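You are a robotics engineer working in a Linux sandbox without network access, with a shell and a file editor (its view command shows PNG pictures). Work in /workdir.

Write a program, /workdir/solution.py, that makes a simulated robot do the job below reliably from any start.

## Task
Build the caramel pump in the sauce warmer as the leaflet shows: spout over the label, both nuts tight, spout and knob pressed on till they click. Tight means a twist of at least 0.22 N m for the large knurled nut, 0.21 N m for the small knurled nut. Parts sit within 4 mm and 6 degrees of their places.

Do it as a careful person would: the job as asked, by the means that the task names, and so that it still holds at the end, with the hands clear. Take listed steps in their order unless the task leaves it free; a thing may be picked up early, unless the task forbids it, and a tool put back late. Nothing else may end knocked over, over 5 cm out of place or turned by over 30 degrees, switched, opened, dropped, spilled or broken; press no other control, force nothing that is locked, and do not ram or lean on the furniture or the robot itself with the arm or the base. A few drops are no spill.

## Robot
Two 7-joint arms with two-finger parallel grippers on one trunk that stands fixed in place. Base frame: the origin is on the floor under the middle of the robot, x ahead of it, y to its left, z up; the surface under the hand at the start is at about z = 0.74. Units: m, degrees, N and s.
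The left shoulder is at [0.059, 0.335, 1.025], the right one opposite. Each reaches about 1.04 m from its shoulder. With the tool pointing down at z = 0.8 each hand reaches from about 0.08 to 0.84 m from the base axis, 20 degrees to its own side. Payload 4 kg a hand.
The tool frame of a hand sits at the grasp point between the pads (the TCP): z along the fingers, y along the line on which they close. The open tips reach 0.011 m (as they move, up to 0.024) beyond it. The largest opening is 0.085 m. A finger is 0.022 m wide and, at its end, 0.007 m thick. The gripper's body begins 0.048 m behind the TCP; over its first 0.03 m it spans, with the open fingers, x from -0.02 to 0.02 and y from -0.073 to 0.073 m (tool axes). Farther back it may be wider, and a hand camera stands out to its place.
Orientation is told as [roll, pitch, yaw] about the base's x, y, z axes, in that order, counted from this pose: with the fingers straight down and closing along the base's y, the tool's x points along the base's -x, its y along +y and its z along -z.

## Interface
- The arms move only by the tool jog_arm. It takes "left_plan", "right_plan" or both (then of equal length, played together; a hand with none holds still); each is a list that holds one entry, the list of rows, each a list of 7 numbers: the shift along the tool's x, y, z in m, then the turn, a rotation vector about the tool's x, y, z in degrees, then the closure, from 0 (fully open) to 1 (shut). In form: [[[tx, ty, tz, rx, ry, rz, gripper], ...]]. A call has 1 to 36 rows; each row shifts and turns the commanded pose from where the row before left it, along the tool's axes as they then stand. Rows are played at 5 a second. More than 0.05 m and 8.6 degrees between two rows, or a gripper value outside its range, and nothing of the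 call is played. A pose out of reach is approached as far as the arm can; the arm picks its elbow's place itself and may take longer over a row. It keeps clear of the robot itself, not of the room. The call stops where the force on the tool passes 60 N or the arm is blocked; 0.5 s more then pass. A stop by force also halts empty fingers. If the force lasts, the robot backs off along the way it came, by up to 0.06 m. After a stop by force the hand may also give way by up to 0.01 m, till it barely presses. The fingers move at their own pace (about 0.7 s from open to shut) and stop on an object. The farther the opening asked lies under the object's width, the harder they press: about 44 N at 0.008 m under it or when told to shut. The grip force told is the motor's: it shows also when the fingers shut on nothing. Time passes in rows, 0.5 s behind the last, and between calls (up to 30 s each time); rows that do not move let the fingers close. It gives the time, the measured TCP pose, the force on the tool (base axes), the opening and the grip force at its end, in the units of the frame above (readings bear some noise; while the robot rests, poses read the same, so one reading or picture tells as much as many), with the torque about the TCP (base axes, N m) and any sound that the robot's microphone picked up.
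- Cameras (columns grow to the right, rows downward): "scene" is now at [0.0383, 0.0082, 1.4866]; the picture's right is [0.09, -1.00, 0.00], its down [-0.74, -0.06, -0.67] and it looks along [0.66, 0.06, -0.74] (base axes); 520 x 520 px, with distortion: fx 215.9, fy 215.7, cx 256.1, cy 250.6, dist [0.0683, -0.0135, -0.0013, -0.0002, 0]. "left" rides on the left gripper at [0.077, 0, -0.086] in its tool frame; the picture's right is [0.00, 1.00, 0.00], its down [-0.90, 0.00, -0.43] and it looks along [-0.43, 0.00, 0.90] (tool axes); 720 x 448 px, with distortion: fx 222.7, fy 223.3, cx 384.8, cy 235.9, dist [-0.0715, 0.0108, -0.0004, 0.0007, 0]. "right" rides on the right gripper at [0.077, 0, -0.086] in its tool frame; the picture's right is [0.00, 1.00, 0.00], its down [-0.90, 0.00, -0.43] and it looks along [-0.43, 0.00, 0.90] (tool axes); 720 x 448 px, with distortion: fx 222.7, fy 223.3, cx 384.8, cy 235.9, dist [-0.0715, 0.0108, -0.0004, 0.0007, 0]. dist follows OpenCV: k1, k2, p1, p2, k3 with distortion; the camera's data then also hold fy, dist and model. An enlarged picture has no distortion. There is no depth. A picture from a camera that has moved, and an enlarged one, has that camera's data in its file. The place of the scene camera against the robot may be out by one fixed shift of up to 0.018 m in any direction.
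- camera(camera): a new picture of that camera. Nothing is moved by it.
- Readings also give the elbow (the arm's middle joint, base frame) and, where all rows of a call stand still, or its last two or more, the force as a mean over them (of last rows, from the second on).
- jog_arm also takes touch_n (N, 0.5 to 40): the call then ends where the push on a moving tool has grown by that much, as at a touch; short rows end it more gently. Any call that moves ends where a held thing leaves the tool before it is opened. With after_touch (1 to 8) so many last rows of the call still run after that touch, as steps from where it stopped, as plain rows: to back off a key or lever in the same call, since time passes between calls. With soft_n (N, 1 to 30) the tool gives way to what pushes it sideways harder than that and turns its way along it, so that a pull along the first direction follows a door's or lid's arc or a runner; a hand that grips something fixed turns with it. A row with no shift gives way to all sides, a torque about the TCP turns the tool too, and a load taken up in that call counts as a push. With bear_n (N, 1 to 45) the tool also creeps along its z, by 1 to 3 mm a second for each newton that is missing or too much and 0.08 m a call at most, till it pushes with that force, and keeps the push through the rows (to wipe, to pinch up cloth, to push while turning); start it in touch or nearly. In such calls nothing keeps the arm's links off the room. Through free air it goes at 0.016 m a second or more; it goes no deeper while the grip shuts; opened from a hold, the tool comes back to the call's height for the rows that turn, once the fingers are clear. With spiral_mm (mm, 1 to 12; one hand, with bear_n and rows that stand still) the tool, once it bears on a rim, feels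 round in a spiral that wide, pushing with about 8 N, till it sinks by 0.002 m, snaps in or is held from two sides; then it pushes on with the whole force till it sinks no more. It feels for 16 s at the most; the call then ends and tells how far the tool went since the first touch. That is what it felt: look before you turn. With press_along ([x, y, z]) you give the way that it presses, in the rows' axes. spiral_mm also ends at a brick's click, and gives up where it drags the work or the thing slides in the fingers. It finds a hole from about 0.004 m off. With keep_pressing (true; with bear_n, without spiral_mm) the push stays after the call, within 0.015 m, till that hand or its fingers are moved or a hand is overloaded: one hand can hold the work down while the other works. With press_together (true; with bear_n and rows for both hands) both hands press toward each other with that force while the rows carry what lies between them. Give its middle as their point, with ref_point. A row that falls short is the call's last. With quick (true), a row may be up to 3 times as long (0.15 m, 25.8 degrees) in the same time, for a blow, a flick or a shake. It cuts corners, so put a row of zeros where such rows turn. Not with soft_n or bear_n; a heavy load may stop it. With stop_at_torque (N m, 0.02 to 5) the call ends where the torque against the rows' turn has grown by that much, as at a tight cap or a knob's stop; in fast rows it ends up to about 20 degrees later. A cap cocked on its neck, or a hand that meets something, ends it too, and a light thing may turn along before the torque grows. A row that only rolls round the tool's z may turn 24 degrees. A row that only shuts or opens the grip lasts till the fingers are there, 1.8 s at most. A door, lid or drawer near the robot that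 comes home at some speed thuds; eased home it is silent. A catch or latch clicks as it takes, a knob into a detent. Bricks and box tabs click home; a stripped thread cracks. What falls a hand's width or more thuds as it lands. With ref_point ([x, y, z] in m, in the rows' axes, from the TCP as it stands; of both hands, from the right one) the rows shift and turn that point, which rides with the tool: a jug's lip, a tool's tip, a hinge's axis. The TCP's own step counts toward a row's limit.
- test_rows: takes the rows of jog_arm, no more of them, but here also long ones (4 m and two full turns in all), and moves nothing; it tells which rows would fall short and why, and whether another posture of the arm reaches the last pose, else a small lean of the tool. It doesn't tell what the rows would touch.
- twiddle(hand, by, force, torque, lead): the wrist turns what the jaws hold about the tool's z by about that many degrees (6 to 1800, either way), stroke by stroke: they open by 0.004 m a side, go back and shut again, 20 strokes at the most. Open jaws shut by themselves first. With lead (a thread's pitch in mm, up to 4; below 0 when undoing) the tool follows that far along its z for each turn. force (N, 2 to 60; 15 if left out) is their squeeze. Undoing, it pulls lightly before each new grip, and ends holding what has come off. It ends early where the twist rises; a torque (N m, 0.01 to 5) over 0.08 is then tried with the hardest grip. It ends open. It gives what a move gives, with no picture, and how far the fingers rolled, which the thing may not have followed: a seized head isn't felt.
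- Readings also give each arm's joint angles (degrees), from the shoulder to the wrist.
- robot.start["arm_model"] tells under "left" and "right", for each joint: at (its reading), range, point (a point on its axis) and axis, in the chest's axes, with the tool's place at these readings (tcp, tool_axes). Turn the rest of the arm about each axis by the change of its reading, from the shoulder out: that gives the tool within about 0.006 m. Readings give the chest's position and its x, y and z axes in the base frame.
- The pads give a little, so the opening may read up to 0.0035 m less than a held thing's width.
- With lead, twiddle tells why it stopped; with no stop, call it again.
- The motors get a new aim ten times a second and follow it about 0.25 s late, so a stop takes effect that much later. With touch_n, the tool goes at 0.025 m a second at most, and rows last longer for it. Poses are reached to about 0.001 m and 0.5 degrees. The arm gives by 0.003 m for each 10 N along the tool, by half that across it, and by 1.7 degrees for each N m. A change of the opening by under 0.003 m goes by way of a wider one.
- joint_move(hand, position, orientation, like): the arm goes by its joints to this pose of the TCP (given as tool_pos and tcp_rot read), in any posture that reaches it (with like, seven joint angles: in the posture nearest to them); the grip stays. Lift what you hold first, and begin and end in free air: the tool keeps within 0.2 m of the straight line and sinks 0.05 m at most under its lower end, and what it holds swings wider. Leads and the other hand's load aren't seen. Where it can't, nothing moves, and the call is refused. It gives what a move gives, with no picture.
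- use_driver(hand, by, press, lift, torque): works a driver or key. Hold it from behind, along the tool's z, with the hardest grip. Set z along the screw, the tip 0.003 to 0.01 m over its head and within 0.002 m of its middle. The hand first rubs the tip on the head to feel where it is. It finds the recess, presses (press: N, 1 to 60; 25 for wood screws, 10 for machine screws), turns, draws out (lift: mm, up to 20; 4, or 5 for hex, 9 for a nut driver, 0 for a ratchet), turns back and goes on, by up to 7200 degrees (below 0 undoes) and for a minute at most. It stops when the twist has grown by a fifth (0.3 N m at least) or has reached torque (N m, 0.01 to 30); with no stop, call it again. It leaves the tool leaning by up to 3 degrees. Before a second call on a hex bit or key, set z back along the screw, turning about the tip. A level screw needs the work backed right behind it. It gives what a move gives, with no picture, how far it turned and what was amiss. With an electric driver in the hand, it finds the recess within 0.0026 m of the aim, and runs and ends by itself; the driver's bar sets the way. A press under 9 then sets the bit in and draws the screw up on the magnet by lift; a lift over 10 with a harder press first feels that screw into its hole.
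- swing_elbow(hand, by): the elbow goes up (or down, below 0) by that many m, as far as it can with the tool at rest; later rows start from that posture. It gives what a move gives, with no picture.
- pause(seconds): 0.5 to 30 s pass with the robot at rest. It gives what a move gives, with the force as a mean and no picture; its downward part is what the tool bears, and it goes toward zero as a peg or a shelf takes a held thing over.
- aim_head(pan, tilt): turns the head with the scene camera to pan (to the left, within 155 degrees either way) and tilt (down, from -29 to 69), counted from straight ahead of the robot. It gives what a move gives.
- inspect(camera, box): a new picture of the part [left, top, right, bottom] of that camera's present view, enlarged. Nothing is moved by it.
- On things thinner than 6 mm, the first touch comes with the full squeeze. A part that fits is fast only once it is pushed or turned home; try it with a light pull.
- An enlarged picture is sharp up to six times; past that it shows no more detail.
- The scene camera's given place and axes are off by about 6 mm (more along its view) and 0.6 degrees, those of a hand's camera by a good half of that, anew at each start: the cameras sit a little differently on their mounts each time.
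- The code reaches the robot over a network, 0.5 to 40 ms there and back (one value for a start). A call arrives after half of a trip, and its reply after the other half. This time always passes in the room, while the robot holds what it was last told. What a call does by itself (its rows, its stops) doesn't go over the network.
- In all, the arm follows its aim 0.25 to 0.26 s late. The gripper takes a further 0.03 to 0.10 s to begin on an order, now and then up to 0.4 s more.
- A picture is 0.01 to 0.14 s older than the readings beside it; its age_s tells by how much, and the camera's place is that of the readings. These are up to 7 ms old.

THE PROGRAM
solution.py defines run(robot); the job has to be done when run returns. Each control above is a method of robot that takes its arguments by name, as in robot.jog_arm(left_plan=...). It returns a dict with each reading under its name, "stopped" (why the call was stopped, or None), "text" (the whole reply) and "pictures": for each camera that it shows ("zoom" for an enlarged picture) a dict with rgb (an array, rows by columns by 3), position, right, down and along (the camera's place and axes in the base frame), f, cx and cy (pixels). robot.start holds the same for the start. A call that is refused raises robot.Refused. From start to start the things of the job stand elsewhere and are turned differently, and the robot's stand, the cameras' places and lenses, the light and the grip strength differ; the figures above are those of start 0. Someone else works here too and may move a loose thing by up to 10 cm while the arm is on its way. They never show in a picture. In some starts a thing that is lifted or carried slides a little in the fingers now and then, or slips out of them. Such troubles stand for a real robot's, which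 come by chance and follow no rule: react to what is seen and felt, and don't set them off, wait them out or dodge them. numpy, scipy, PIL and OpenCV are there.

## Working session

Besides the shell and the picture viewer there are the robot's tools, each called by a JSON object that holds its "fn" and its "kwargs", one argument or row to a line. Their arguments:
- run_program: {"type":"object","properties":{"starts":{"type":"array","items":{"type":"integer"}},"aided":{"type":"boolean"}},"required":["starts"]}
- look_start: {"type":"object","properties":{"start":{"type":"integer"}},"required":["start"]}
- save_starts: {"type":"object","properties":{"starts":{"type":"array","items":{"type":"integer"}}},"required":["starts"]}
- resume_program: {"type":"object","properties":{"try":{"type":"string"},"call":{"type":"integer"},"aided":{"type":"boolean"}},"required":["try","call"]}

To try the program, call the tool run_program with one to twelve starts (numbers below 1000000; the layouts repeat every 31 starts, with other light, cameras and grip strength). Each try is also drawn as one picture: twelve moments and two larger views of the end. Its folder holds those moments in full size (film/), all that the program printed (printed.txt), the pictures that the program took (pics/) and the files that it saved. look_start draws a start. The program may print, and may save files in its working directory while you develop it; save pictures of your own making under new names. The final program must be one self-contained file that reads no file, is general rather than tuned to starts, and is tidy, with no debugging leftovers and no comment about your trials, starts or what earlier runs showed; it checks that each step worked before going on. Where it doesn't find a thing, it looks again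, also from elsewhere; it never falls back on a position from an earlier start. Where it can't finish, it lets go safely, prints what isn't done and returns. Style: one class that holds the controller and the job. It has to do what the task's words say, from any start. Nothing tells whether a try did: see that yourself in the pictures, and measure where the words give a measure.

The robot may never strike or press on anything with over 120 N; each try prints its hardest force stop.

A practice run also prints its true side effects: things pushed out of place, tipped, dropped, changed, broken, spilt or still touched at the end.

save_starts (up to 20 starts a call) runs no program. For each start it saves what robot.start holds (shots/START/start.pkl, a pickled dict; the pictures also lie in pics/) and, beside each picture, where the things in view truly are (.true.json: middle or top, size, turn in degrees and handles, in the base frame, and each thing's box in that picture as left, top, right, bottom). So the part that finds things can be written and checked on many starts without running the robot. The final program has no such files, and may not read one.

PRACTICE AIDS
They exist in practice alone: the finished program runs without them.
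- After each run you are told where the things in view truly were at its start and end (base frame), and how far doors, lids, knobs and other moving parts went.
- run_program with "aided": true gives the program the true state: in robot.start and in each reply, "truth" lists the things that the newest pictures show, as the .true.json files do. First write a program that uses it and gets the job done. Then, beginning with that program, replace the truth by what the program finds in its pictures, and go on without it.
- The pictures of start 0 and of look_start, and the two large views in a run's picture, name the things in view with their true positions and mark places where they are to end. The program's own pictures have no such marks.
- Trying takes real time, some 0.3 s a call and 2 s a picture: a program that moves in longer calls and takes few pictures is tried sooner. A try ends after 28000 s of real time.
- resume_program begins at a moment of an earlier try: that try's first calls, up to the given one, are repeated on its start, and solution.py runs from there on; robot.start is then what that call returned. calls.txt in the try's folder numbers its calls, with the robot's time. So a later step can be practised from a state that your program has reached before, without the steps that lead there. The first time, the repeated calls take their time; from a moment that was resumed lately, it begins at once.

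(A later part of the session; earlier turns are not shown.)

```bash
cd /workdir; cat src/30_seeing.py
```

```text
    # ------------------------------------------------------------------------------ seeing

    def snap(self, hand, points, margin=0.03):
        """An enlarged picture of these points from where the hand is."""
        lens = self.lens[hand]
        rays = place(np.linalg.inv(self.pose(hand) @ CAMERA_MOUNT), points)
        flat = np.clip(rays[:, :2] / np.maximum(rays[:, 2:], 0.01), -1.5, 1.5)
        square = dot(flat, flat)[:, None]
        pixels = flat * (1 + lens['dist'][0] * square + lens['dist'][1] * square ** 2) * lens['f']
        pixels += [lens['cx'], lens['cy']]
        distance, limits = norm(rays.mean(0)), np.array(lens['rgb'].shape[1::-1])
        half = np.clip(np.ptp(pixels, axis=0) / 2 + margin / distance * lens['f'], [64, 40], limits / 2)
        middle = np.clip((pixels.min(0) + pixels.max(0)) / 2, half, limits - half)
        area = np.r_[middle - half, middle + half].astype(int).tolist()
        return self.view(hand, self.call('inspect', camera=hand, box=area)['pictures']['zoom'], distance)

    def view(self, hand, picture, distance):
        """A picture with its camera, and a copy at the scale at which things are searched for."""
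        axes = Rotation.from_matrix(np.transpose([picture[key] for key in ('right', 'down', 'along')]))
        sharp = np.ascontiguousarray(picture['rgb'])
        zoom = max(1, picture['f'] / distance / PIXELS_PER_METRE)
        return SimpleNamespace(
            hand=hand, mount=frame(picture['position'], axes.as_matrix()), sharp=sharp, zoom=zoom,
            rgb=cv2.resize(sharp, None, fx=1 / zoom, fy=1 / zoom, interpolation=cv2.INTER_AREA),
            focal=picture['f'] / zoom, centre=(np.array([picture['cx'], picture['cy']]) + 0.5) / zoom - 0.5,
            own=moved(finger_solids(self.gap(hand)) + HAND_SOLIDS[:1], self.pose(hand)),
            scale=picture['f'] / zoom / distance, maps=None, explained=set())

    def camera(self, view):
        return view.mount @ self.mount_error[view.hand]

    def project(self, view, points):
        """Pixels of points in the base frame, and whether they lie in the picture."""
        camera = self.camera(view)
        rays = (points - camera[:3, 3]) @ camera[:3, :3]
        pixels = view.focal * rays[..., :2] / np.maximum(rays[..., 2:], 0.01) + view.centre
        return pixels, ((pixels > 3) & (pixels < np.array(view.rgb.shape[1::-1]) - 4)).all(-1)

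    def brightness(self, view, points):
        """The grey values at a table of points."""
        grey = cv2.GaussianBlur(np.float32(view.sharp).mean(2), (0, 0), 1)
        pixels = np.float32((self.project(view, points)[0] + 0.5) * view.zoom - 0.5)
        return cv2.remap(grey, pixels, None, cv2.INTER_LINEAR)

    @staticmethod
    def shades(rgb):
        logs = np.log(cv2.GaussianBlur(rgb.astype(np.float32), (0, 0), 0.8) + 6)
        return logs @ np.float32([[1, 0, 1 / 3], [-1, -1, 1 / 3], [0, 1, 1 / 3]])

    def balance(self, hand, views):
        """Learn a camera's colour cast from the table, which fills most of these views."""
        shades = np.vstack([self.shades(view.rgb[::6, ::6]).reshape(-1, 3) for view in views])
        blue = shades[:, 1] - shades[:, 0]
        self.cast[hand] = np.float32(np.median(shades[blue > np.median(blue)], 0) - COLOURS['table'][0])

    def find_table(self, views):
        spots = np.c_[grid(*(np.arange(low, high, 0.01) for low, high in WORK_AREA.T))]
        spots, blue = np.c_[spots, np.full(len(spots), TABLE)], np.zeros(len(spots), bool)
        for view in views:
            pixels, inside = self.project(view, spots)
            wide = cv2.erode(self.maps(view)[0], np.ones((25, 25)))
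            blue[inside] |= wide[tuple(pixels[inside, ::-1].astype(int).T)] > 150
        self.table_sides = ConvexHull(spots[blue, :2]).equations

    def inside_table(self, spots):
        """How far these spots are from the nearest edge of the table."""
        return 0.01 - (spots[:, :2] @ self.table_sides[:, :2].T + self.table_sides[:, 2]).max(1)

    def maps(self, view):
        """For each pixel, 0 to 200: how well it fits each colour and each direction of an edge."""
        if view.maps is None:
            shades = self.shades(view.rgb) - self.cast[view.hand]
            fits = [np.maximum(likeness(shades, *usual), likeness(shades, *BLEACHED[name]) if name in BLEACHED else 0)
                    for name, usual in COLOURS.items()]
            shades[..., 2] -= np.log(290 - cv2.GaussianBlur(np.float32(view.rgb).mean(2), (0, 0), 0.8))
            shades[..., 2] *= 0.7
            span = 2 * int(0.003 * view.scale) + 1
            disc = cv2.getStructuringElement(cv2.MORPH_ELLIPSE, (span, span))
            glint = cv2.morphologyEx(np.ascontiguousarray(shades[..., 2]), cv2.MORPH_TOPHAT, disc)
            fits += [1 - fits[0], cv2.dilate(np.clip(glint / 0.3 - 0.3, 0, 1) * (1 - fits[0]), disc)]
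            dx, dy = (cv2.Sobel(shades, -1, *order, scale=1 / 8) for order in ((1, 0), (0, 1)))
            even, odd, power = (cv2.GaussianBlur(layer, (0, 0), 1.3) for layer in
                                (dot(dy, dy) - dot(dx, dx), -2 * dot(dx, dy), dot(dx, dx) + dot(dy, dy)))
            fits += [0.5 + (even * np.cos(double) + odd * np.sin(double)) / (2 * power + 0.002)
                     for double in np.arange(DIRECTIONS, dtype=np.float32) * 2 * np.pi / DIRECTIONS]
            view.maps = (200 * np.clip(fits, 0, 1)).astype(np.uint8)
        return view.maps

    def others(self, thing):
        return [other for other in self.things.values() if other is not thing and other.pose is not None]

    def obstacles(self, thing):
        return [solid for other in self.others(thing) for solid in moved(other.solids, other.pose)]

    def cover(self, view, hulls):
        """The part of a view that these convex things take up."""
        covered = np.zeros(view.rgb.shape[:2], np.uint8)
        for hull in hulls:
            pixels = np.clip(self.project(view, hull)[0], -9999, 9999)
            cv2.fillConvexPoly(covered, cv2.convexHull(pixels.astype(np.int32)), 1)
        return covered

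    def explain(self, view, wanted):
        """Make what is known to be in a view count as background, and wipe out its edges."""
        known = {other.name for other in self.others(wanted)} | {'fingers'}
        if not view.explained <= known:
            view.maps, view.explained = None, set()
        maps = self.maps(view)
        for name in known - view.explained:
            thing = self.things.get(name)
            hulls = [surface(solid, 1) for solid in (moved(thing.solids, thing.pose) if thing else view.own[:-1])]
            covered = cv2.dilate(self.cover(view, hulls), np.ones((7, 7)))
            traced = covered.copy()
            if name in SUPPORTS and covered.any():
                tops = self.cover(view, [hull[hull[:, 2] > hull[:, 2].max() - 2 * MM] for hull in hulls])
                traced &= 1 - cv2.dilate(tops, np.ones((11, 11)))
                points, tangents = self.visible_edges(thing, thing.pose, view)
                reach = tangents * max(0.002, thing.size / 40)
                for ends in self.project(view, np.stack([points - reach, points + reach], 1))[0].astype(int):
                    cv2.line(traced, *ends.tolist(), 1, 3)
            maps[0, covered > 0] = 200
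            maps[EDGE:, traced > 0] = 100
            maps[CHANNELS.index('shiny'), traced > 0] //= 2
        view.explained = known

    def unhidden(self, thing, view, points):
        """Which points lie in the picture and behind neither the fingers nor another thing."""
        eye, middle = self.camera(view)[:3, 3], points.reshape(-1, 3).mean(0)
        solids = list(view.own)
        for other in self.others(thing):
            offset, sight = place(other.pose, other.centre[None])[0] - eye, unit(middle - eye)
            if norm(offset - dot(offset, sight) * sight) < 0.7 * (other.size + thing.size):
                solids += moved(other.solids, other.pose)
        return self.project(view, points)[1] & (first_hit(solids, eye, points, 0.4 * MM)[1] > 1)

    def visible_edges(self, thing, pose, view):
        if not self.project(view, place(pose, thing.edges[:, :3]))[1].any():
            return np.zeros((2, 0, 3))
        points, shown = outline(thing, place(np.linalg.inv(pose), self.camera(view)[None, :3, 3]))
        points, tangents = place(pose, points[0]), thing.edges[:, 3:6] @ pose[:3, :3].T
        shown = shown[0] & self.unhidden(thing, view, points)
        shown &= norm(np.cross(tangents, unit(points - self.camera(view)[:3, 3]))) > 0.25
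        return points[shown], tangents[shown]

    def rate(self, thing, poses, views, samples=None):
        """How well a thing's edges and colours at each pose agree with the views, from 0 to 1;
        roughly, if only so many samples are to be used."""
        if thing.sketches is None:
            thing.sketches = [part[:, :150] for part in templates(thing, thing.centre + 0.35 * SIGHT_LINES)]
        tallies, best = np.zeros((2, 3, len(poses))), np.zeros(len(poses))
        centres = place(poses, thing.centre[None])[:, 0]
        for view in views:
            camera, (pixels, _) = self.camera(view), self.project(view, centres)
            reach = 0.4 * thing.size * view.focal / norm(centres - camera[:3, 3])
            half = np.array(view.rgb.shape[1::-1]) / 2
            chosen = np.flatnonzero((np.abs(pixels - half) < half + reach[:, None]).all(1))
            if not len(chosen):
                continue
            local = np.float32(np.linalg.inv(camera) @ poses[chosen])
            eyes = -np.einsum('ni,nij->nj', local[:, :3, 3], local[:, :3, :3])
            if samples:
                sight = ((eyes - thing.centre) @ SIGHT_LINES.T).argmax(1)
                points, tangents, channels = (part[sight, :samples] for part in thing.sketches)
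            else:
                points, tangents, channels = templates(thing, eyes)
            x, y, z = np.swapaxes(local[:, :3, :3] @ np.swapaxes(points, 1, 2) + local[:, :3, 3:], 0, 1)
            dx, dy, dz = np.swapaxes(local[:, :3, :3] @ np.swapaxes(tangents, 1, 2), 0, 1)
            bearing = np.rint(np.arctan2(dy - dz * y / z, dx - dz * x / z) * (DIRECTIONS / np.pi)).astype(int)
            u = (view.focal * x / z + float(view.centre[0] + 0.5)).astype(int)
            v = (view.focal * y / z + float(view.centre[1] + 0.5)).astype(int)
            inside = (u > 0) & (u < 2 * half[0]) & (v > 0) & (v < 2 * half[1])
            if not samples:
                inside &= self.unhidden(thing, view, place(poses[chosen], points))
            kinds = np.float32([channels == EDGE, (channels > 0) & (channels < EDGE), channels == 0])
            layers = channels + (channels == EDGE) * (bearing % DIRECTIONS)
            answers = np.float32(self.maps(view)[layers, v * inside, u * inside] * inside) / 200
            tally = np.array([dot(kinds, answers), dot(kinds, np.float32(inside))]) / np.maximum(kinds.sum(2), 1)
            tallies[..., chosen] += tally
            best[chosen] = np.maximum(best[chosen], self.merit(tally) * (tally[1, 0] > 0.8))
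        return np.maximum(self.merit(tallies), best) if samples else self.merit(tallies)

    @staticmethod
    def merit(tally):
        edges, colour, around = tally[0] / np.maximum(tally[1], 1e-6)
        seen = np.minimum(1, tally[1, 0] / 0.5)
        return seen * (0.2 + 0.8 * np.maximum(2 * edges - 1, 0)) * colour * (0.4 + 0.6 * around)

    def edge_offsets(self, view, pixels, normals, reach):
        """How far along its normal the nearest strong edge is from each pixel, and how strong."""
        pixels, reach = (pixels + 0.5) * view.zoom - 0.5, reach * view.zoom
        steps = np.arange(-int(2 * reach), int(2 * reach) + 1) / 2
        across = normals[:, None, None] * steps[:, None, None]
        along = (normals[:, ::-1] * [1, -1])[:, None, None] * np.arange(-2, 3)[:, None] * 1.3 * view.zoom
        where = np.float32(pixels[:, None, None] + across + along).reshape(len(pixels), -1, 2)
        profile = cv2.remap(view.sharp, where, None, cv2.INTER_LINEAR, borderMode=cv2.BORDER_REPLICATE)
        profile = np.log(profile.reshape(len(pixels), len(steps), -1, 3).mean(2) + 20)
        slope = norm(gaussian_filter1d(profile, 1.6, axis=1, order=1, mode='nearest')) * 2
        before, peak, after = slope[:, :-2], slope[:, 1:-1], slope[:, 2:]
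        merit = (peak >= before) * (peak > after) * peak * np.exp(-1.2 * (steps[1:-1] / reach) ** 2)
        pick = np.arange(len(pixels)), merit.argmax(1)
        shift = (before - after)[pick] / np.minimum(2 * (before - 2 * peak + after)[pick], -1e-9)
        offset = steps[1:-1][pick[1]] + np.clip(shift, -1, 1) / 2
        return offset / view.zoom, merit[pick] / (merit[pick] + 0.03)

    def fit(self, thing, pose, views, play, reach=2 * MM, pivot=None, calibrate=False):
        """Draw a thing's edges onto those in the views.  The play says how far it may shift (mm)
        and turn (degrees): a row of six, or of six for each of several ways."""
        play = np.diag(play) if np.ndim(play) == 1 else np.array(play)
        play = play * np.repeat([MM, np.pi / 180], 3)
        pivot, gone = place(pose, (thing.centre if pivot is None else pivot)[None])[0], np.zeros(len(play) + 6)
        hand, start, start_error = views[0].hand, pose, self.mount_error[views[0].hand]
        mount_play = calibrate * np.repeat([3 * MM, 0.008], 3)
        for share in (1, 1, 0.6, 0.6, 0.4, 0.4):
            rows, offsets, weights = [np.eye(len(gone))], [-gone], [np.ones(len(gone))]
            for view in views:
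                points, tangents = self.visible_edges(thing, pose, view)
                if len(points) < 4:
                    continue
                camera, pixels = self.camera(view), self.project(view, points)[0]
                normals = unit(self.project(view, points + 1e-4 * tangents)[0] - pixels)[:, ::-1] * [1, -1]
                depth = (points - camera[:3, 3]) @ camera[:3, 2]
                window = max(2.5 / view.zoom, share * reach * view.focal / depth.mean())
                offset, strength = self.edge_offsets(view, pixels, normals, window)
                pull = np.c_[normals * view.focal, -dot(normals, pixels - view.centre)] / depth[:, None]
                rays, push = (points - camera[:3, 3]) @ camera[:3, :3], pull @ camera[:3, :3].T
                rows.append(np.c_[np.c_[push, np.cross(points - pivot, push)] @ play.T,
                                  -np.c_[pull, np.cross(rays, pull)] * mount_play])
                offsets.append(offset)
                noise = 0.7 / view.zoom + 0.5 * MM * view.focal / depth.mean()
                weights.append(strength / (1 + (2.5 * offset / window) ** 2) / noise ** 2)
            root = np.sqrt(np.concatenate(weights))
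            gone += np.linalg.lstsq(np.vstack(rows) * root[:, None], np.concatenate(offsets) * root, rcond=None)[0]
            motion, error = gone[:-6] @ play, gone[-6:] * mount_play
            pose = frame(pivot + motion[:3], turn(np.degrees(motion[3:]))) @ frame(-pivot) @ start
            self.mount_error[hand] = start_error @ frame(error[:3], turn(np.degrees(error[3:])))
        return pose

    @staticmethod
    def resting_play(pose):
        return (5, 5, 0.1, 0.1, 0.1, 5) if abs(pose[2, 2]) > 0.999 else (5, 5, 0.3, 0.7, 0.7, 5)

    @staticmethod
    def hint(view, thing, colour):
        """The pixels that have a thing's telling colour and some edge near them."""
        span = np.ones((2 * int(min(0.25 * thing.size, 0.03) * view.scale) + 1,) * 2)
        coloured = cv2.dilate(view.maps[CHANNELS.index(colour)], span if thing.size < 0.05 else np.ones((5, 5)))
        return (coloured > 110) & (cv2.dilate(view.maps[EDGE:].max(0), span) > 150)

    def search(self, thing, views, rests=None, near=None):
        """Leads on where a thing may be, on the table or on other things, best first."""
        step = max(2 * MM, thing.size / 22)
        low, high = WORK_AREA if near is None else (near[:2] - 0.14, near[:2] + 0.14)
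        spots = grid(np.arange(low[0], high[0], step), np.arange(low[1], high[1], step))
        heights = self.height_map(0, [thing.name])
        spots = np.c_[spots, -self.clearance(heights, np.c_[spots, 0 * spots[:, 0]][:, None])]
        spots = spots[(spots[:, 2] < TABLE + 0.125) & (self.inside_table(spots) > 0.015)]
        for view in views:
            self.explain(view, thing)
        found = []
        for rest in thing.rests if rests is None else rests:
            upright, hinted = abs(rest[2, 2]) > 0.99, np.zeros(len(spots), bool)
            for view in views:
                hint = self.hint(view, thing, thing.anchor_colours[0 if upright else -1])
                pixels, inside = self.project(view, spots + place(rest, thing.anchor[None]))
                hinted[inside] |= hint[tuple(pixels[inside, ::-1].astype(int).T)]
            sweep = 360 / (thing.symmetry if upright else 1)
            yaws = np.arange(0, sweep, 360 if sweep < 20 else 8)
            yaws = yaws[np.abs(wrap(yaws)) < 90] if thing.name in ('warmer', 'leaflet') else yaws
            trials = np.c_[np.repeat(spots[hinted], len(yaws), 0), np.tile(yaws, hinted.sum())]
            if not len(trials):
                continue
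            nudges = grid(*[(-1, 0, 1)] * 2, [0], (-1, 0, 1) if len(yaws) > 1 else [0]) * [step, step, 0, 8]
            poses = frame(trials[:, :3], turn(trials[:, 3:] * Z)) @ rest
            ratings = [self.rate(thing, poses[i:i + 4000], views, 32) for i in range(0, len(poses), 4000)]
            trials = trials[np.argsort(-np.concatenate(ratings))[:2500]]
            for scale, keep in ((0.5, 24), (0.25, 12), (0.12, 8), (0, 5)):
                poses = frame(trials[:, :3], turn(trials[:, 3:] * Z)) @ rest
                ratings, kept = self.rate(thing, poses, views, 150), []
                while len(kept) < keep and ratings.max() > 0:
                    kept.append(ratings.argmax())
                    apart = np.abs(trials - trials[kept[-1]])
                    ratings[(norm(apart[:, :2]) < 1.5 * step) & (np.abs(wrap(apart[:, 3])) < 13)] = 0
                if not kept:
                    break
                trials = (trials[kept, None] + scale * nudges).reshape(-1, 4)
            for pose in poses[kept]:
                pose = self.fit(thing, pose, views, self.resting_play(pose), step)
                found.append(self.lead(thing, pose, views))
        return sorted(found, key=lambda lead: -lead.worth)

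    def lead(self, thing, pose, views):
        """A pose with its rating, and its worth against the thing's other poses: more if it
        accounts for more edges, less if it is perched high up."""
        inner = place(pose, (thing.points[::5] + thing.centre) / 2)
        taken = distance_to(self.obstacles(thing), inner)
        rating = self.rate(thing, pose[None], views)[0] * (1 - 0.8 * np.mean(taken == 0))
        edges = outline(thing, thing.centre + 0.3 * pose[None, 2, :3])[1].sum()
        perched = place(pose, thing.points)[:, 2].min() > TABLE + 0.015
        return SimpleNamespace(pose=pose, rating=rating, worth=rating * edges ** 0.4 * (0.6 if perched else 1))

    def leaning(self, thing, pose, views):
        """The best pose near this one in which a thing leans on whatever is under it."""
        heights, chance = self.height_map(0, [thing.name]), np.random.default_rng(0)
        poses = pose[None]
        for scale in (1, 0.6, 0.35, 0.2):
            poses = poses[chance.integers(len(poses), size=700)]
            centres = place(poses, thing.centre[None])[:, 0]
            shifts, leans = chance.normal(0, scale, (2, len(poses), 3))
            poses = (frame(centres + shifts * (0.003 + thing.size / 20), turn(leans * [13, 13, 6]))
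                     @ frame(-centres) @ poses)
            poses = shifted(poses, -self.clearance(heights, place(poses, thing.points))[:, None] * Z)
            poses = poses[np.argsort(-self.rate(thing, poses, views, 150))[:10]]
        leads = [self.lead(thing, self.fit(thing, pose, views, (2, 2, 1.5, 3, 3, 3)), views) for pose in poses[:3]]
        return max(leads, key=lambda lead: lead.rating)
```

```bash
cd /workdir; cat src/40_finding.py
```

```text
    # ----------------------------------------------------------------------------- finding

    def look(self, hand, points, distance=0.2, slope=0, bearing=0, margin=0.04):
        """A view of these points from that far, that much off the vertical and from that side,
        or from as near to this as the arm can; None if it gets to no such place."""
        target = (points.min(0) + points.max(0)) / 2
        outward = target - SHOULDER * [1, SIDE[hand], 1]
        leans, sides, backs = grid((0, 10, -10, 20, -20, 30), (0, 20, -20, 45, -45), (0, 0.04, 0.08, 0.14)).T
        heading = np.degrees(np.arctan2(outward[1], outward[0])) - SIDE[hand] * bearing + sides
        axes = (turn(heading[:, None] * Z) @ turn(-(slope + 12 + leans)[:, None] * Y)
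                @ turn(180 * Z) @ FINGERS_DOWN)
        eyes = target - (distance + backs)[:, None] * (axes @ turn(-12 * Y) @ Z)
        poses = frame(eyes - axes @ CAMERA_MOUNT[:3, 3], axes)
        outer = np.vstack([self.hand_points, self.finger_points(self.gap(hand))])
        costs = np.abs(leans) / 10 + np.abs(sides) / 40 + backs / 0.03 + self.strain(hand, shifted(poses, 0.02 * Z))
        costs[self.clearance(self.height_map(0.02), place(poses, outer)) < 0.02] = np.inf
        for pose in poses[np.argsort(costs)[:min(4, np.isfinite(costs).sum())]]:
            if self.travel(hand, pose):
                return self.snap(hand, points, margin)
        return None

    def look_either(self, points, *where, **how):
        """The same with the hand in use if the points are near enough, else with the nearer."""
        def far(hand):
            return norm(points.mean(0) - SHOULDER * [1, SIDE[hand], 1]) - 0.1 * (hand == self.active)
        for hand in sorted(HANDS, key=far):
            view = self.look(hand, points, *where, **how)
            if view:
                return [view]
        return []

    def overview(self, shift=0.0):
        """Views of the whole work area from well above the tallest thing."""
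        views = []
        for hand, lanes in (('left', (0.42, 0.12)), ('right', (-0.5, -0.2))):
            for y, rows in zip(lanes, ((0.40, 0.62, 0.84), (0.84, 0.62, 0.40))):
                for x in rows:
                    axes = turn((-12 if x < 0.7 else -18) * Y) @ turn(180 * Z) @ FINGERS_DOWN
                    eye = np.array([min(x, 0.8) - abs(shift) / 2, y + shift, 1.17])
                    if self.travel(hand, frame(eye - axes @ CAMERA_MOUNT[:3, 3], axes)):
                        tile = [x, y, TABLE] + grid((-0.16, 0.16), (-0.24, 0.24), [0])
                        views.append(self.snap(hand, tile, 0))
        return views

    def take_stock(self, names, views):
        """Search the views for each of these things in turn; True if all of them are plain."""
        ratings = []
        for name in names:
            self.things[name].pose = None
        for thing in (self.things[name] for name in names):
            for rests in (thing.rests if thing.may_lie else thing.rests[:1], thing.rests):
                thing.leads = self.search(thing, views, rests)
                thing.rating = thing.leads[0].rating if thing.leads else 0
                if thing.rating > SURE or len(rests) == len(thing.rests):
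                    break
            thing.pose = thing.leads[0].pose if thing.leads else None
            ratings.append(thing.rating)
        return min(ratings) > LIKELY

    def calibrate(self, views):
        """Learn how each camera really sits on its hand, from the warmer seen from all round, and
        return these close views."""
        warmer, taken = self.things['warmer'], []
        for hand, play in (('right', (5, 5, 0.1, 0.05, 0.05, 2)), ('left', (0.2, 0.2, 0.1, 0.05, 0.05, 0.1))):
            top = place(warmer.pose, warmer.edges[:, :3])
            close = [self.look(hand, top, *where, margin=0.012) for where in
                     ((0.2, 0, -75), (0.28, 0, 75), (0.17, 0, 0), (0.22, 38, 55))]
            close = [view for view in close if view]
            if len(close) < 3:
                raise RuntimeError('the warmer could not be seen from close by')
            own = close + [view for view in views if view.hand == hand]
            for reach in (8 * MM, 3 * MM, 1.5 * MM):
                warmer.pose = self.fit(warmer, warmer.pose, own, play, reach, calibrate=True)
            if self.rate(warmer, warmer.pose[None], close)[0] < 0.25:
                raise RuntimeError('the warmer was not recognised')
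            taken += close
        return taken

    def find_label(self, views):
        """Turn the warmer's frame so that its label is at the low end of x."""
        warmer, shares = self.things['warmer'], []
        label = grid([-101], range(-40, 41, 8), range(25, 56, 6)) * MM
        ends = [warmer.pose, warmer.pose @ frame(rotation=turn(180 * Z))]
        for pose in ends:
            points, brown = place(pose, label), []
            for view in views:
                if dot(self.camera(view)[:3, 3] - points[0], pose[:3, 0]) < -0.05:
                    pixels = self.project(view, points[self.unhidden(warmer, view, points)])[0].astype(int)
                    brown += list(self.maps(view)[CHANNELS.index('brown'), pixels[:, 1], pixels[:, 0]] / 200)
            shares.append(np.mean(brown) if brown else 0.15)
        warmer.pose = ends[np.argmax(shares)]

    def survey(self):
        """Find the table, the furniture on it and all parts."""
        for hand in HANDS:
            self.park(hand, afresh=True)
        for shift in (0.0, 0.07, -0.07):
            views = self.overview(shift)
            if {view.hand for view in views} != {*HANDS}:
                continue
            for hand in HANDS:
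                self.balance(hand, [view for view in views if view.hand == hand])
            self.find_table(views)
            if self.take_stock(('leaflet', 'warmer'), views):
                break
        else:
            raise RuntimeError('the warmer and its leaflet were not found')
        self.take_stock(('well', 'body'), views)
        close = self.calibrate(views)
        self.find_label(views + close)
        for view in views:
            view.maps, view.explained = None, set()
        self.take_stock([name for name in self.things if name != 'warmer'], views)
        for thing in self.things.values():
            if thing.sites and (thing.rating < SURE or thing.name in BALLS):
                self.locate(thing)
        self.compare_balls()

    def compare_balls(self):
        """Let the two balls change names if their close views fit better that way."""
        balls, leads = [self.things[name] for name in BALLS], []
        sightings = [(ball.pose, ball.views) for ball in balls]
        for ball in balls:
            ball.pose = None
        for ball, (pose, views) in product(balls, sightings):
            self.explain(views[0], ball)
            starts = shifted(pose, grid((-2, 0, 2), (-2, 0, 2), [0]) * MM)
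            fits = [self.fit(ball, start, views, self.resting_play(pose)) for start in starts]
            leads.append(max((self.lead(ball, pose, views) for pose in fits), key=lambda lead: lead.rating))
        pairs = (leads[0], leads[3]), (leads[1], leads[2])
        for ball, lead in zip(balls, max(pairs, key=lambda pair: pair[0].rating * pair[1].rating)):
            ball.pose = lead.pose

    def study(self, thing, pose):
        """Look closely at a place where a thing seems to be; the lead that this gives, if any."""
        for _ in range(2):
            thing.pose, points = pose, place(pose, thing.points)
            views = self.look_either(points, 0.17 + 0.4 * thing.size)
            if not views:
                return None
            self.explain(views[0], thing)
            best = self.lead(thing, self.fit(thing, pose, views, self.resting_play(pose), 3 * MM), views)
            if best.rating < SURE or thing.dropped:
                best.worth *= 1.5 if thing.laid and not thing.dropped else 1
                best = max([best, *self.search(thing, views, near=pose[:3, 3])], key=lambda lead: lead.worth)
            pose = best.pose
            if best.rating < FAINT or norm(place(pose, thing.points).mean(0) - points.mean(0)) < 0.015:
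                break
        if best.rating < FAINT:
            return None
        thing.pose = best.pose = pose = self.way_up(thing, pose, views[0])
        points = place(pose, thing.points)
        if thing.name not in BALLS and (self.propped(thing) or best.rating < LIKELY):
            views += self.look_either(points, 0.17 + 0.4 * thing.size, 30, 60)
            self.explain(views[-1], thing)
            best = self.lead(thing, self.fit(thing, pose, views, self.resting_play(pose)), views)
            tilted = self.leaning(thing, pose, views)
            best = tilted if tilted.rating > 1.12 * best.rating and self.leans(thing, tilted.pose) else best
        best.views = views
        return best

    def way_up(self, thing, pose, view):
        """A standing thing's pose with its hollow end up or down, as a view from above shows it:
        the hollow is darker than its rim."""
        if not thing.mouth or abs(pose[2, 2]) < 0.9:
            return pose
        mouth_down, mouth_up = sorted((pose, pose @ frame(2 * thing.centre, turn(180 * Y))),
                                      key=lambda pose: place(pose, thing.mouth[0])[0, 0, 2])
        rim, hollow = (np.median(self.brightness(view, place(mouth_up, points))) for points in thing.mouth)
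        return mouth_up if hollow < 0.78 * rim else mouth_down

    def propped(self, thing):
        """Whether a thing is on or against another one."""
        points = place(thing.pose, thing.points)
        around = -self.clearance(self.height_map(0.1 * thing.size, [thing.name]), points * [1, 1, 0])
        return max(around, points[:, 2].min()) > TABLE + 0.004

    @staticmethod
    def leans(thing, pose):
        return min(between(pose[2, :3], rest[2, :3]) for rest in thing.rests) > 3

    def clues(self, thing):
        """Poses at which to look for a thing: where it was, near there, and then anywhere."""
        if thing.pose is not None:
            thing.last_seen = place(thing.pose, thing.centre[None])[0]
            yield thing.pose
        if thing.last_seen is not None:
            area = thing.last_seen * [1, 1, 0] + grid((-0.13, 0.13), (-0.13, 0.13), [TABLE])
            views = self.look_either(area, 0.4)
            thing.leads = self.search(thing, views)[:2] + thing.leads
        for shift in (None, 0.07, -0.07):
            if shift:
                loose = [name for name in self.things if name not in ('warmer', 'leaflet', *self.built)]
                self.take_stock(loose, self.overview(shift))
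            for _ in range(min(len(thing.leads), 6)):
                lead = thing.leads.pop(0)
                if lead.rating > FAINT:
                    yield lead.pose

    def locate(self, thing):
        """Make sure of where a loose thing lies. A doubtful sighting counts only when no better
        one turns up."""
        tried, best = [], None
        for pose in self.clues(thing):
            centre = place(pose, thing.centre[None])[0]
            if all(norm(centre - earlier) > 0.008 for earlier in tried):
                tried.append(centre)
                lead, thing.pose = self.study(thing, pose), None
                if lead and (best is None or lead.rating > best.rating):
                    best = lead
                if best and best.rating > thing.enough:
                    break
        if best is None:
            thing.pose = None
            raise RuntimeError(f'the {thing.name} was not found')
        thing.pose, thing.views, thing.leads, thing.dropped = best.pose, best.views, [], False
        thing.enough = min(thing.enough, 0.8 * best.rating)
```

```bash
cd /workdir; cat src/50_planning.py src/60_handling.py
```

```text
    # ---------------------------------------------------------------------------- planning

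    def strain(self, hand, poses):
        """How awkward these tool poses are for an arm; infinite out of its reach."""
        joints, within = self.joints(hand, poses)
        cost = ((np.maximum(35 - joints[..., 3], 0) / 15) ** 2 + (joints[..., 6] / 130) ** 4
                + (np.maximum(joints[..., 5] - 95, 0) / 15) ** 2 + (joints[..., 4] / 100) ** 2
                + (np.maximum(joints[..., 0] - 35, 0) / 20) ** 2 + (np.maximum(12 - joints[..., 1], 0) / 10) ** 2
                + (np.maximum(28 - self.least_bend(joints), 0) / 10) ** 2)
        return np.where(within, cost, np.inf)

    def misgiving(self, hand, poses):
        """A cost for tool poses that are like those in which this hand has just failed."""
        return sum(5 * (norm(poses[:, :3, 3] - failed[:3, 3]) < 0.012)
                   * (dot(poses[:, :3, :3], failed[:3, :3]).min(-1) > 0.95)
                   for failed_hand, failed in self.failed_grasps if failed_hand == hand)

    def stop(self, thing, choices, pose, rise, reach=None):
        """A pose where a thing is taken or left: the tool's poses for all its turns and grasps
        there, and their cost for each hand as far as the arm and the bare table decide it."""
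        tools = pose @ thing.turns[:, None] @ choices.poses
        lowest = tools[..., 2, 3] + np.einsum('kgi,gni->kgn', tools[..., 2, :3], choices.corners).min(-1)
        possible = (lowest > TABLE + 0.9 * MM) & (tools[..., 2, 2] < 0.2)
        tool, approach = tools[possible], np.broadcast_to(choices.approaches, possible.shape)[possible]
        costs = np.full((2, *possible.shape), np.inf)
        for cost, hand in zip(costs, HANDS):
            needed = [tool, shifted(tool, rise * Z), shifted(backed(tool, approach), 0.025 * Z)]
            cost[possible] = np.max([self.strain(hand, poses) for poses in needed + ([reach(tool)] if reach else [])], 0)
            cost[possible] += (between(tool[:, :3, 2], -Z) / 28) ** 2
            cost[possible] += self.misgiving(hand, tool)
        square = thing.name not in STOOD_FIRST or pose[2, 2] > 0.99
        return SimpleNamespace(pose=pose, tools=tools, costs=costs, square=square, checked=False)

    def lies_square(self, thing):
        """Whether a thing can be taken so that it is known well enough how it sits in the hand."""
        on_its_side = abs(thing.pose[2, 2]) < 0.5
        return not (self.leans(thing, thing.pose) or on_its_side and self.propped(thing))

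    def check_room(self, stop, choices, maps):
        """Add to a stop's costs for what stands in the hand's way there."""
        stop.checked = True
        turns, grips = np.nonzero(np.isfinite(stop.costs).any(0))
        for opening in np.unique(choices.openings[grips]):
            chosen = np.flatnonzero(choices.openings[grips] == opening)
            width = choices.grasps[grips[chosen[0]]].site.width
            fingers = np.float32(np.vstack([self.finger_points(opening), self.finger_points(width)[::3]]))
            for part in np.array_split(chosen, len(chosen) // 300 + 1):
                tools, way = stop.tools[turns[part], grips[part]], choices.approaches[grips[part]]
                tools = np.float32([backed(tools, share * way) for share in (0, 0.4, 1)])
                tips = self.clearance(maps, place(tools, fingers)).min(1) < 0.8 * MM
                hand = self.clearance(maps, place(tools[::2], np.float32(self.hand_points))).min(1) < 2 * MM
                cost = [12, 8, 3, 1] @ tips[1:] + [12, 8, 3] @ hand[2:]
                stop.costs[:, turns[part], grips[part]] += np.where(tips[0] | hand[1], np.inf, cost)

    def room_maps(self, thing):
        """Height maps of all else, from one that lets the fingers brush by to a roomy one."""
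        maps = [self.height_map(margin * MM, [thing.name]) for margin in (0, 1, 3, 7)]
        return np.array([cv2.erode(maps[0], np.ones((3, 3))), *maps])

    def free_spots(self, thing):
        """Bare places on the table: near the thing, between the arms and before each arm."""
        bare = self.height_map(0, [thing.name])[::10, ::10] < TABLE + MM
        spots = MAP_CORNER + 0.01 * np.argwhere(bare)
        room = np.minimum(distance_transform_edt(bare)[bare] * 0.01, self.inside_table(spots) + 0.02)
        room -= 0.5 * thing.size
        wishes = (thing.pose[:2, 3], (0.38, 0), (0.48, 0.25), (0.48, -0.25))
        return [spots[np.argmin(norm(spots - wish) - 3 * np.minimum(room, 0.075) + (room < 0.025))] for wish in wishes]

    @staticmethod
    def choices(thing):
        """A thing's grasps as arrays, with the corners of the hand that may come lowest in each."""
        if thing.choices is None:
            found = grasps(thing)
            openings = np.array([grasp.site.opening for grasp in found])
            corners = {spot.opening: np.vstack([surface(solid, 1) for solid in finger_solids(spot.opening)
                                                + finger_solids(spot.width)[::5] + HAND_SOLIDS[::3]])
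                       for spot in thing.sites}
            thing.choices = SimpleNamespace(
                grasps=found, openings=openings, corners=np.array([corners[opening] for opening in openings]),
                poses=np.array([grasp.pose for grasp in found]), costs=np.array([grasp.cost for grasp in found]),
                approaches=np.array([grasp.approach for grasp in found]),
                firm=np.array([grasp.site.hold == 'firm' for grasp in found]))
        return thing.choices

    def plan(self, thing, goal=None, rise=0.0):
        """The next move that brings a thing to the goal, or else to a bare place: straight there
        if a grasp suits both ends, or first to the table to be taken anew; None if there is none."""
        choices = self.choices(thing)
        maps = self.room_maps(thing)
        stops = [self.stop(thing, choices, thing.pose, 0.05)]
        if goal is not None:
            stops.append(self.stop(thing, choices, goal, rise))
            stops[1].costs[..., ~choices.firm] = np.inf
            stops[0].square &= self.lies_square(thing)
        first_relay = len(stops)
        while True:
            ends = np.full(len(stops), np.inf)
            ends[1:2 if goal is not None else None] = 0
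            costs = np.array([stop.costs.min(1) for stop in stops])
            costs[first_relay:] += np.array([2 * norm(stop.pose[:2, 3] - thing.pose[:2, 3])
                                             for stop in stops[first_relay:]]).reshape(-1, 1, 1)
            values, switch = ends, np.array([[0.7 * (hand != self.active)] for hand in HANDS])
            firsts = [0 if stop.square or goal is None else first_relay for stop in stops]
            for _ in range(5):
                arrivals = costs + values[:, None, None]
                onward = {first: arrivals[first:].min(0, initial=np.inf) for first in {*firsts}}
                totals = costs + [onward[first] for first in firsts] + choices.costs + RELAY_COST
                values = np.minimum(ends, totals.min((1, 2)))
            totals[0] += switch
            path, moves = [0], []
            while np.isfinite(values[0]) and ends[path[-1]] and len(path) < 6:
                moves.append(np.unravel_index(totals[path[-1]].argmin(), totals.shape[1:]))
                first = firsts[path[-1]]
                path.append(first + arrivals[first:, moves[-1][0], moves[-1][1]].argmin())
            unchecked = [stops[index] for index in path if not stops[index].checked]
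            for stop in unchecked:
                self.check_room(stop, choices, maps)
            if unchecked:
                continue
            if len(stops) > first_relay or values[0] < 3 * RELAY_COST:
                break
            for spot in self.free_spots(thing):
                for rest in thing.rests:
                    sweep = 360 / (thing.symmetry if abs(rest[2, 2]) > 0.99 else 1)
                    stops += [self.stop(thing, choices, frame([*spot, TABLE], turn(yaw * Z)) @ rest, 0.05)
                              for yaw in np.arange(0, sweep, 45)]
        if not moves:
            return None
        hand, index = moves[0]
        take, leave = (thing.turns[stops[i].costs[hand, :, index].argmin()] @ choices.poses[index] for i in path[:2])
        return SimpleNamespace(hand=HANDS[hand], grasp=choices.grasps[index], take=take, leave=leave,
                               end=stops[path[1]].pose, final=not ends[path[1]])

    def ways_out(self, thing):
        """Short shifts along which a thing is free to slide, those to more room and reach first."""
        ways = 0.04 * turn(np.arange(0, 360, 30)[:, None] * Z) @ X
        points = place(thing.pose, thing.points) + 2 * MM * Z
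        room = distance_to(self.obstacles(thing), points + np.multiply.outer((0, 0.3, 0.6, 1), ways)[:, :, None])
        inside, ends = (room == 0).sum(2), points.mean(0) + ways
        merit = (np.minimum(room[-1], 0.05).mean(1) + np.minimum(self.inside_table(ends), 0.08)
                 - np.maximum(norm(np.abs(ends[:, :2]) - SHOULDER[:2]), 0.65))
        return [ways[index] for index in np.argsort(-merit) if inside[:, index].max() == inside[0, index]]

    def touches(self, thing):
        """Tool poses with the fingertips on top of a thing, their costs, and the opening: shut,
        but for a ball, which is cradled between the tips."""
        centre = place(thing.pose, thing.centre[None])[0]
        hulls = [place(thing.pose, hull) for hull in thing.hulls]
        tops = np.array([[*hull.mean(0)[:2], hull[:, 2].max()] for hull in hulls])
        slopes = (-45, -34, -26, -18, -9, 0, 9, 18, 26, 34, 45)
        trials = grid(slopes, slopes, range(0, 360, 30), (-1, 0, 1), np.argsort(norm(tops - centre))[:2])
        leans, yaws, edges, tops = trials[:, :3] * [1, 1, 0], trials[:, 2:3], trials[:, 3:4], tops[trials[:, 4]]
        axes = turn(leans) @ turn(yaws * Z) @ FINGERS_DOWN
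        costs = norm(leans) / 20 + 100 * norm(tops - centre)
        if thing.name in BALLS:
            contacts = (fingertip(0) + 0.33 * thing.size) * Z + 6 * MM * edges * X
            return frame(centre, axes) @ frame(-contacts), costs + np.abs(edges[:, 0]), 0.75 * thing.size
        contacts = fingertip(0) * Z + edges * np.clip(7 * axes[:, 2], -1, 1) * [9.5 * MM, 6.5 * MM, 0]
        return frame(tops, axes) @ frame(-contacts), costs + 2 * edges[:, 0], 0

    def plan_drag(self, thing):
        """A hand, its opening, and its poses from the top of a thing along a way out; it keeps its
        lean or rights itself as it goes."""
        tools, costs, opening = self.touches(thing)
        outer = np.float32(np.vstack([self.hand_points, self.finger_points(opening)]))
        maps = self.room_maps(thing)[:4]
        heights = np.maximum(maps[0], self.height_map(0) - 2 * MM) if opening == 0 else maps[0]
        free = np.concatenate([self.clearance(heights, place(part, outer)) > 0
                               for part in np.array_split(np.float32(tools), 10)])
        free &= np.isfinite([self.strain(hand, tools) for hand in HANDS]).any(0)
        kept = np.flatnonzero(free)[np.argsort(costs[free])[:300]]
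        tools, costs = tools[kept], costs[kept]
        tips, upright = backed(tools, -fingertip(opening))[:, :3, 3], swing(tools[:, :3, 2], -Z)
        for length, way, righting in product((1, 0.5), self.ways_out(thing) if len(kept) else (), (0, 0.8)):
            paths = np.array([frame(tips + share * way, turn(share * righting * upright)) @ frame(-tips) @ tools
                              for share in np.linspace(0, length, 5)])
            tight = self.clearance(maps, place(paths, outer)).min(1) < MM
            needed = np.vstack([paths, shifted(paths[:1], 0.04 * Z)])
            totals = np.array([self.strain(hand, needed).max(0) + self.misgiving(hand, tools)
                               for hand in HANDS])
            totals += costs + np.where(tight[0], np.inf, [12, 8, 3] @ tight[1:])
            if np.isfinite(totals.min()):
                side, index = np.unravel_index(totals.argmin(), totals.shape)
                return HANDS[side], opening, paths[:, index]
        raise RuntimeError(f'no hand gets at the {thing.name}')

    # ---------------------------------------------------------------------------- handling

    def pick(self, thing, move):
        """Take a thing as planned, after a last look, and lift it."""
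        hand, grasp, spot = move.hand, move.grasp, move.grasp.site
        self.opening[hand] = spot.opening
        thing.misses += 1
        if not self.travel(hand, backed(thing.pose @ move.take, grasp.approach)):
            self.failed_grasps.append((hand, thing.pose @ move.take))
            return False
        view = self.snap(hand, place(thing.pose, thing.points))
        self.explain(view, thing)
        pose = self.fit(thing, thing.pose, [view] + thing.views, self.resting_play(thing.pose))
        found_again = norm(thing.pose[:3, 3] - thing.missed_at) < 0.005
        if (not found_again and self.share_seen(thing, pose, view) > 0.5
                and self.rate(thing, pose[None], [view])[0] < FAINT):
            print(f'The {thing.name} is no longer seen where it was.')
            thing.missed_at = thing.pose[:3, 3]
            self.follow(hand, [backed(self.aim[hand], 0.02)])
            return False
        thing.pose, tool = pose, pose @ move.take
        reached = (self.settle(hand, backed(tool, grasp.approach), 1.2 * MM)
                   and self.follow(hand, [backed(tool, 3 * MM)], step=0.005, touch_n=6)
                   and self.settle(hand, tool))
        asked = spot.width - 3.5 * MM if spot.hold == 'pinch' else 0
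        thing.least_gap, thing.grip_opening = max(spot.width - 4 * MM, asked + 0.5 * MM), spot.opening
        if reached:
            self.set_fingers(hand, asked)
        if not reached or not thing.least_gap < self.gap(hand) < spot.width + 3 * MM:
            if not (reached and self.tell_balls_apart(thing, self.gap(hand))):
                print(f'The fingers did not close on the {thing.name}.')
                self.failed_grasps.append((hand, tool))
            self.set_fingers(hand, spot.opening)
            self.follow(hand, [backed(tool, grasp.approach)], step=0.01)
            return False
        move.origin = tool @ np.linalg.inv(move.leave)
        missed = (np.linalg.inv(self.pose(hand)) @ tool)[:3, 3] * [1, 0, 1]
        thing.grip = frame(missed) @ np.linalg.inv(move.leave)
        thing.pose, self.held = None, thing
        if not self.follow(hand, [shifted(tool, 0.02 * Z)], step=0.005, touch_n=20):
            return False
        thing.misses = 0
        return True

    def tell_balls_apart(self, thing, width):
        """Let the balls change names if the one between the fingers has the other's width."""
        for other in (self.things[name] for name in BALLS if thing.name in BALLS):
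            if other is not thing and other.name not in self.built and abs(width - other.size) < 2 * MM:
                thing.pose, other.pose = other.pose, thing.pose
                return True
        return False

    def share_seen(self, thing, pose, view):
        points, shown = outline(thing, place(np.linalg.inv(pose), self.camera(view)[None, :3, 3]))
        return self.unhidden(thing, view, place(pose, points[shown])).mean()

    def tool_for(self, pose, height):
        """The tool's pose that holds the held thing in this pose, but with its origin that high."""
        return shifted(pose, (height - pose[2, 3]) * Z) @ np.linalg.inv(self.held.grip)

    def held_height(self, hand):
        return (self.pose(hand) @ self.held.grip)[2, 3]

    def let_go(self, move):
        hand, thing, self.held = move.hand, self.held, None
        thing.pose, self.aim[hand] = self.pose(hand) @ thing.grip, self.pose(hand)
        self.set_fingers(hand, move.grasp.site.opening)
        self.follow(hand, [backed(self.aim[hand], move.grasp.approach)], step=0.01)

    def set_down(self, move, pose):
        """Stand the held thing in this pose, lowering it until it touches."""
        hand, thing, height = move.hand, self.held, pose[2, 3]
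        if not self.travel(hand, self.tool_for(pose, height + 0.025)):
            return False
        if self.follow(hand, [self.tool_for(pose, height + 0.008)], step=0.005, touch_n=3):
            self.follow(hand, [self.tool_for(pose, height - 0.006)], step=0.002, touch_n=3)
        self.let_go(move)
        thing.pose, thing.laid = shifted(pose, (thing.pose - pose)[:3, 3] * [1, 1, 0]), True
        return True

    def bear(self, hand, force, rows, path=()):
        """Let the hand creep straight down until it pushes with that force, and keep it so."""
        return self.follow(hand, path, 0.004, rows, bear_n=force, press_along=(-self.aim[hand][2, :3]).tolist())

    def drag(self, thing):
        """Draw a thing that no grasp gets at into the open, with a light push on its top."""
        print(f'The {thing.name} cannot be taken where it lies.')
        hand, opening, path = self.plan_drag(thing)
        self.opening[hand], thing.misses = opening, 0
        self.failed_grasps.append((hand, path[0]))
        if self.travel(hand, shifted(path[0], 0.03 * Z)) and self.settle(hand, shifted(path[0], 0.008 * Z)):
            self.follow(hand, [shifted(path[0], -0.008 * Z)], step=0.002, touch_n=2)
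            path = shifted(path, (self.aim[hand] - path[0])[2, 3] * Z)
            self.bear(hand, 3, 0, [path[0], path[0], *path])
            self.follow(hand, [shifted(self.aim[hand], 0.04 * Z)], step=0.01)
            drawn = (backed(path[-1], -fingertip(opening)) - backed(path[0], -fingertip(opening)))[:3, 3]
            thing.pose, thing.dropped, thing.may_lie = shifted(thing.pose, 0.8 * drawn), True, True
        self.set_fingers(hand, FULL_OPENING)

    def insert(self, move, step):
        """Bring the held thing over its seat and put it in; try again if it catches on the rim."""
        hand, thing, seat = move.hand, self.held, self.seat(step)
        top = self.threshold(step)
        if not self.travel(hand, self.tool_for(seat, top + 0.02)):
            return False
        for nudge in ((0, 0, 0), (1, 1, 0), (-1, -1, 0), (1, -1, 0), (-1, 1, 0)):
            pose = shifted(seat, np.array(nudge) * 1.1 * MM)
            if self.lower(hand, step, pose):
                self.let_go(move)
                return True
            print(f'The {thing.name} did not go in.')
            if not self.follow(hand, [shifted(self.pose(hand), (top + 0.015 - self.held_height(hand)) * Z)], step=0.008):
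                return False
        return False

    def lower(self, hand, step, pose):
        """One try at putting the held thing in; True if it got to where it is to be let go."""
        if step.part in OVER_THE_ROD:
            tip = self.rod_tip()
            threaded = shifted(pose, (tip - pose[:3, 3]) * [1, 1, 0] * (step.part == 'large nut'))
            if not (self.settle(hand, self.tool_for(threaded, tip[2] + 0.006))
                    and self.follow(hand, [self.tool_for(threaded, step.entry + 0.012)], step=0.005, touch_n=5)):
                return False
        if not (self.follow(hand, [self.tool_for(pose, step.entry + 0.006)], step=0.005, touch_n=4)
                and self.settle(hand, self.tool_for(pose, step.entry + 0.003), 0.45 * MM)):
            return False
        if step.seat < step.release:
            self.follow(hand, [self.tool_for(pose, step.release + MM)], step=0.003, touch_n=3)
            return self.held_height(hand) < step.release + 0.005
        self.snapped = False
        for force in (5, 8, 14, 20) if step.pressed else (5, 7, 7):
            before = self.held_height(hand)
            self.bear(hand, force, int(np.clip((before - step.seat) / 0.0028 + 5, 8, 28)))
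            height = self.held_height(hand)
            if self.snapped if step.pressed else abs(height - step.seat) < 0.0025:
                return True
            if height < step.seat - 0.005 or (height > step.entry - 0.003 and force > 5):
                return False
        return height < step.seat + 0.01 and not step.pressed

    def carry(self, thing, move, step):
        """Take a thing and leave it as planned; if that fails, put it back or at least down."""
        hand = move.hand
        try:
            done = self.pick(thing, move) and (
                self.insert(move, step) if step and move.final else self.set_down(move, move.end))
            if self.held:
                self.failed_grasps += [(hand, pose @ move.leave) for pose in (move.origin, move.end)]
            return done
        finally:
            if self.held and not self.set_down(move, move.origin):
                below = self.tool_for(self.pose(hand) @ thing.grip, TABLE)
                self.follow(hand, [below], step=0.005, touch_n=3)
                self.let_go(move)

    def bring(self, thing, step=None):
        """One move of a thing toward its seat, or out of the way; True once it is there."""
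        self.locate(thing)
        goal, rise = None, 0
        if step:
            goal = shifted(self.seat(step), (step.release - step.seat) * Z)
            rise = self.threshold(step) + 0.025 - step.release
        move = self.plan(thing, goal, rise)
        if move is None or thing.misses > 3:
            self.drag(thing)
            return False
        try:
            return self.carry(thing, move, step) and move.final
        except InterruptedError as slip:
            print(slip)
            self.failed_grasps.append((move.hand, move.origin @ move.leave))
            return False
```

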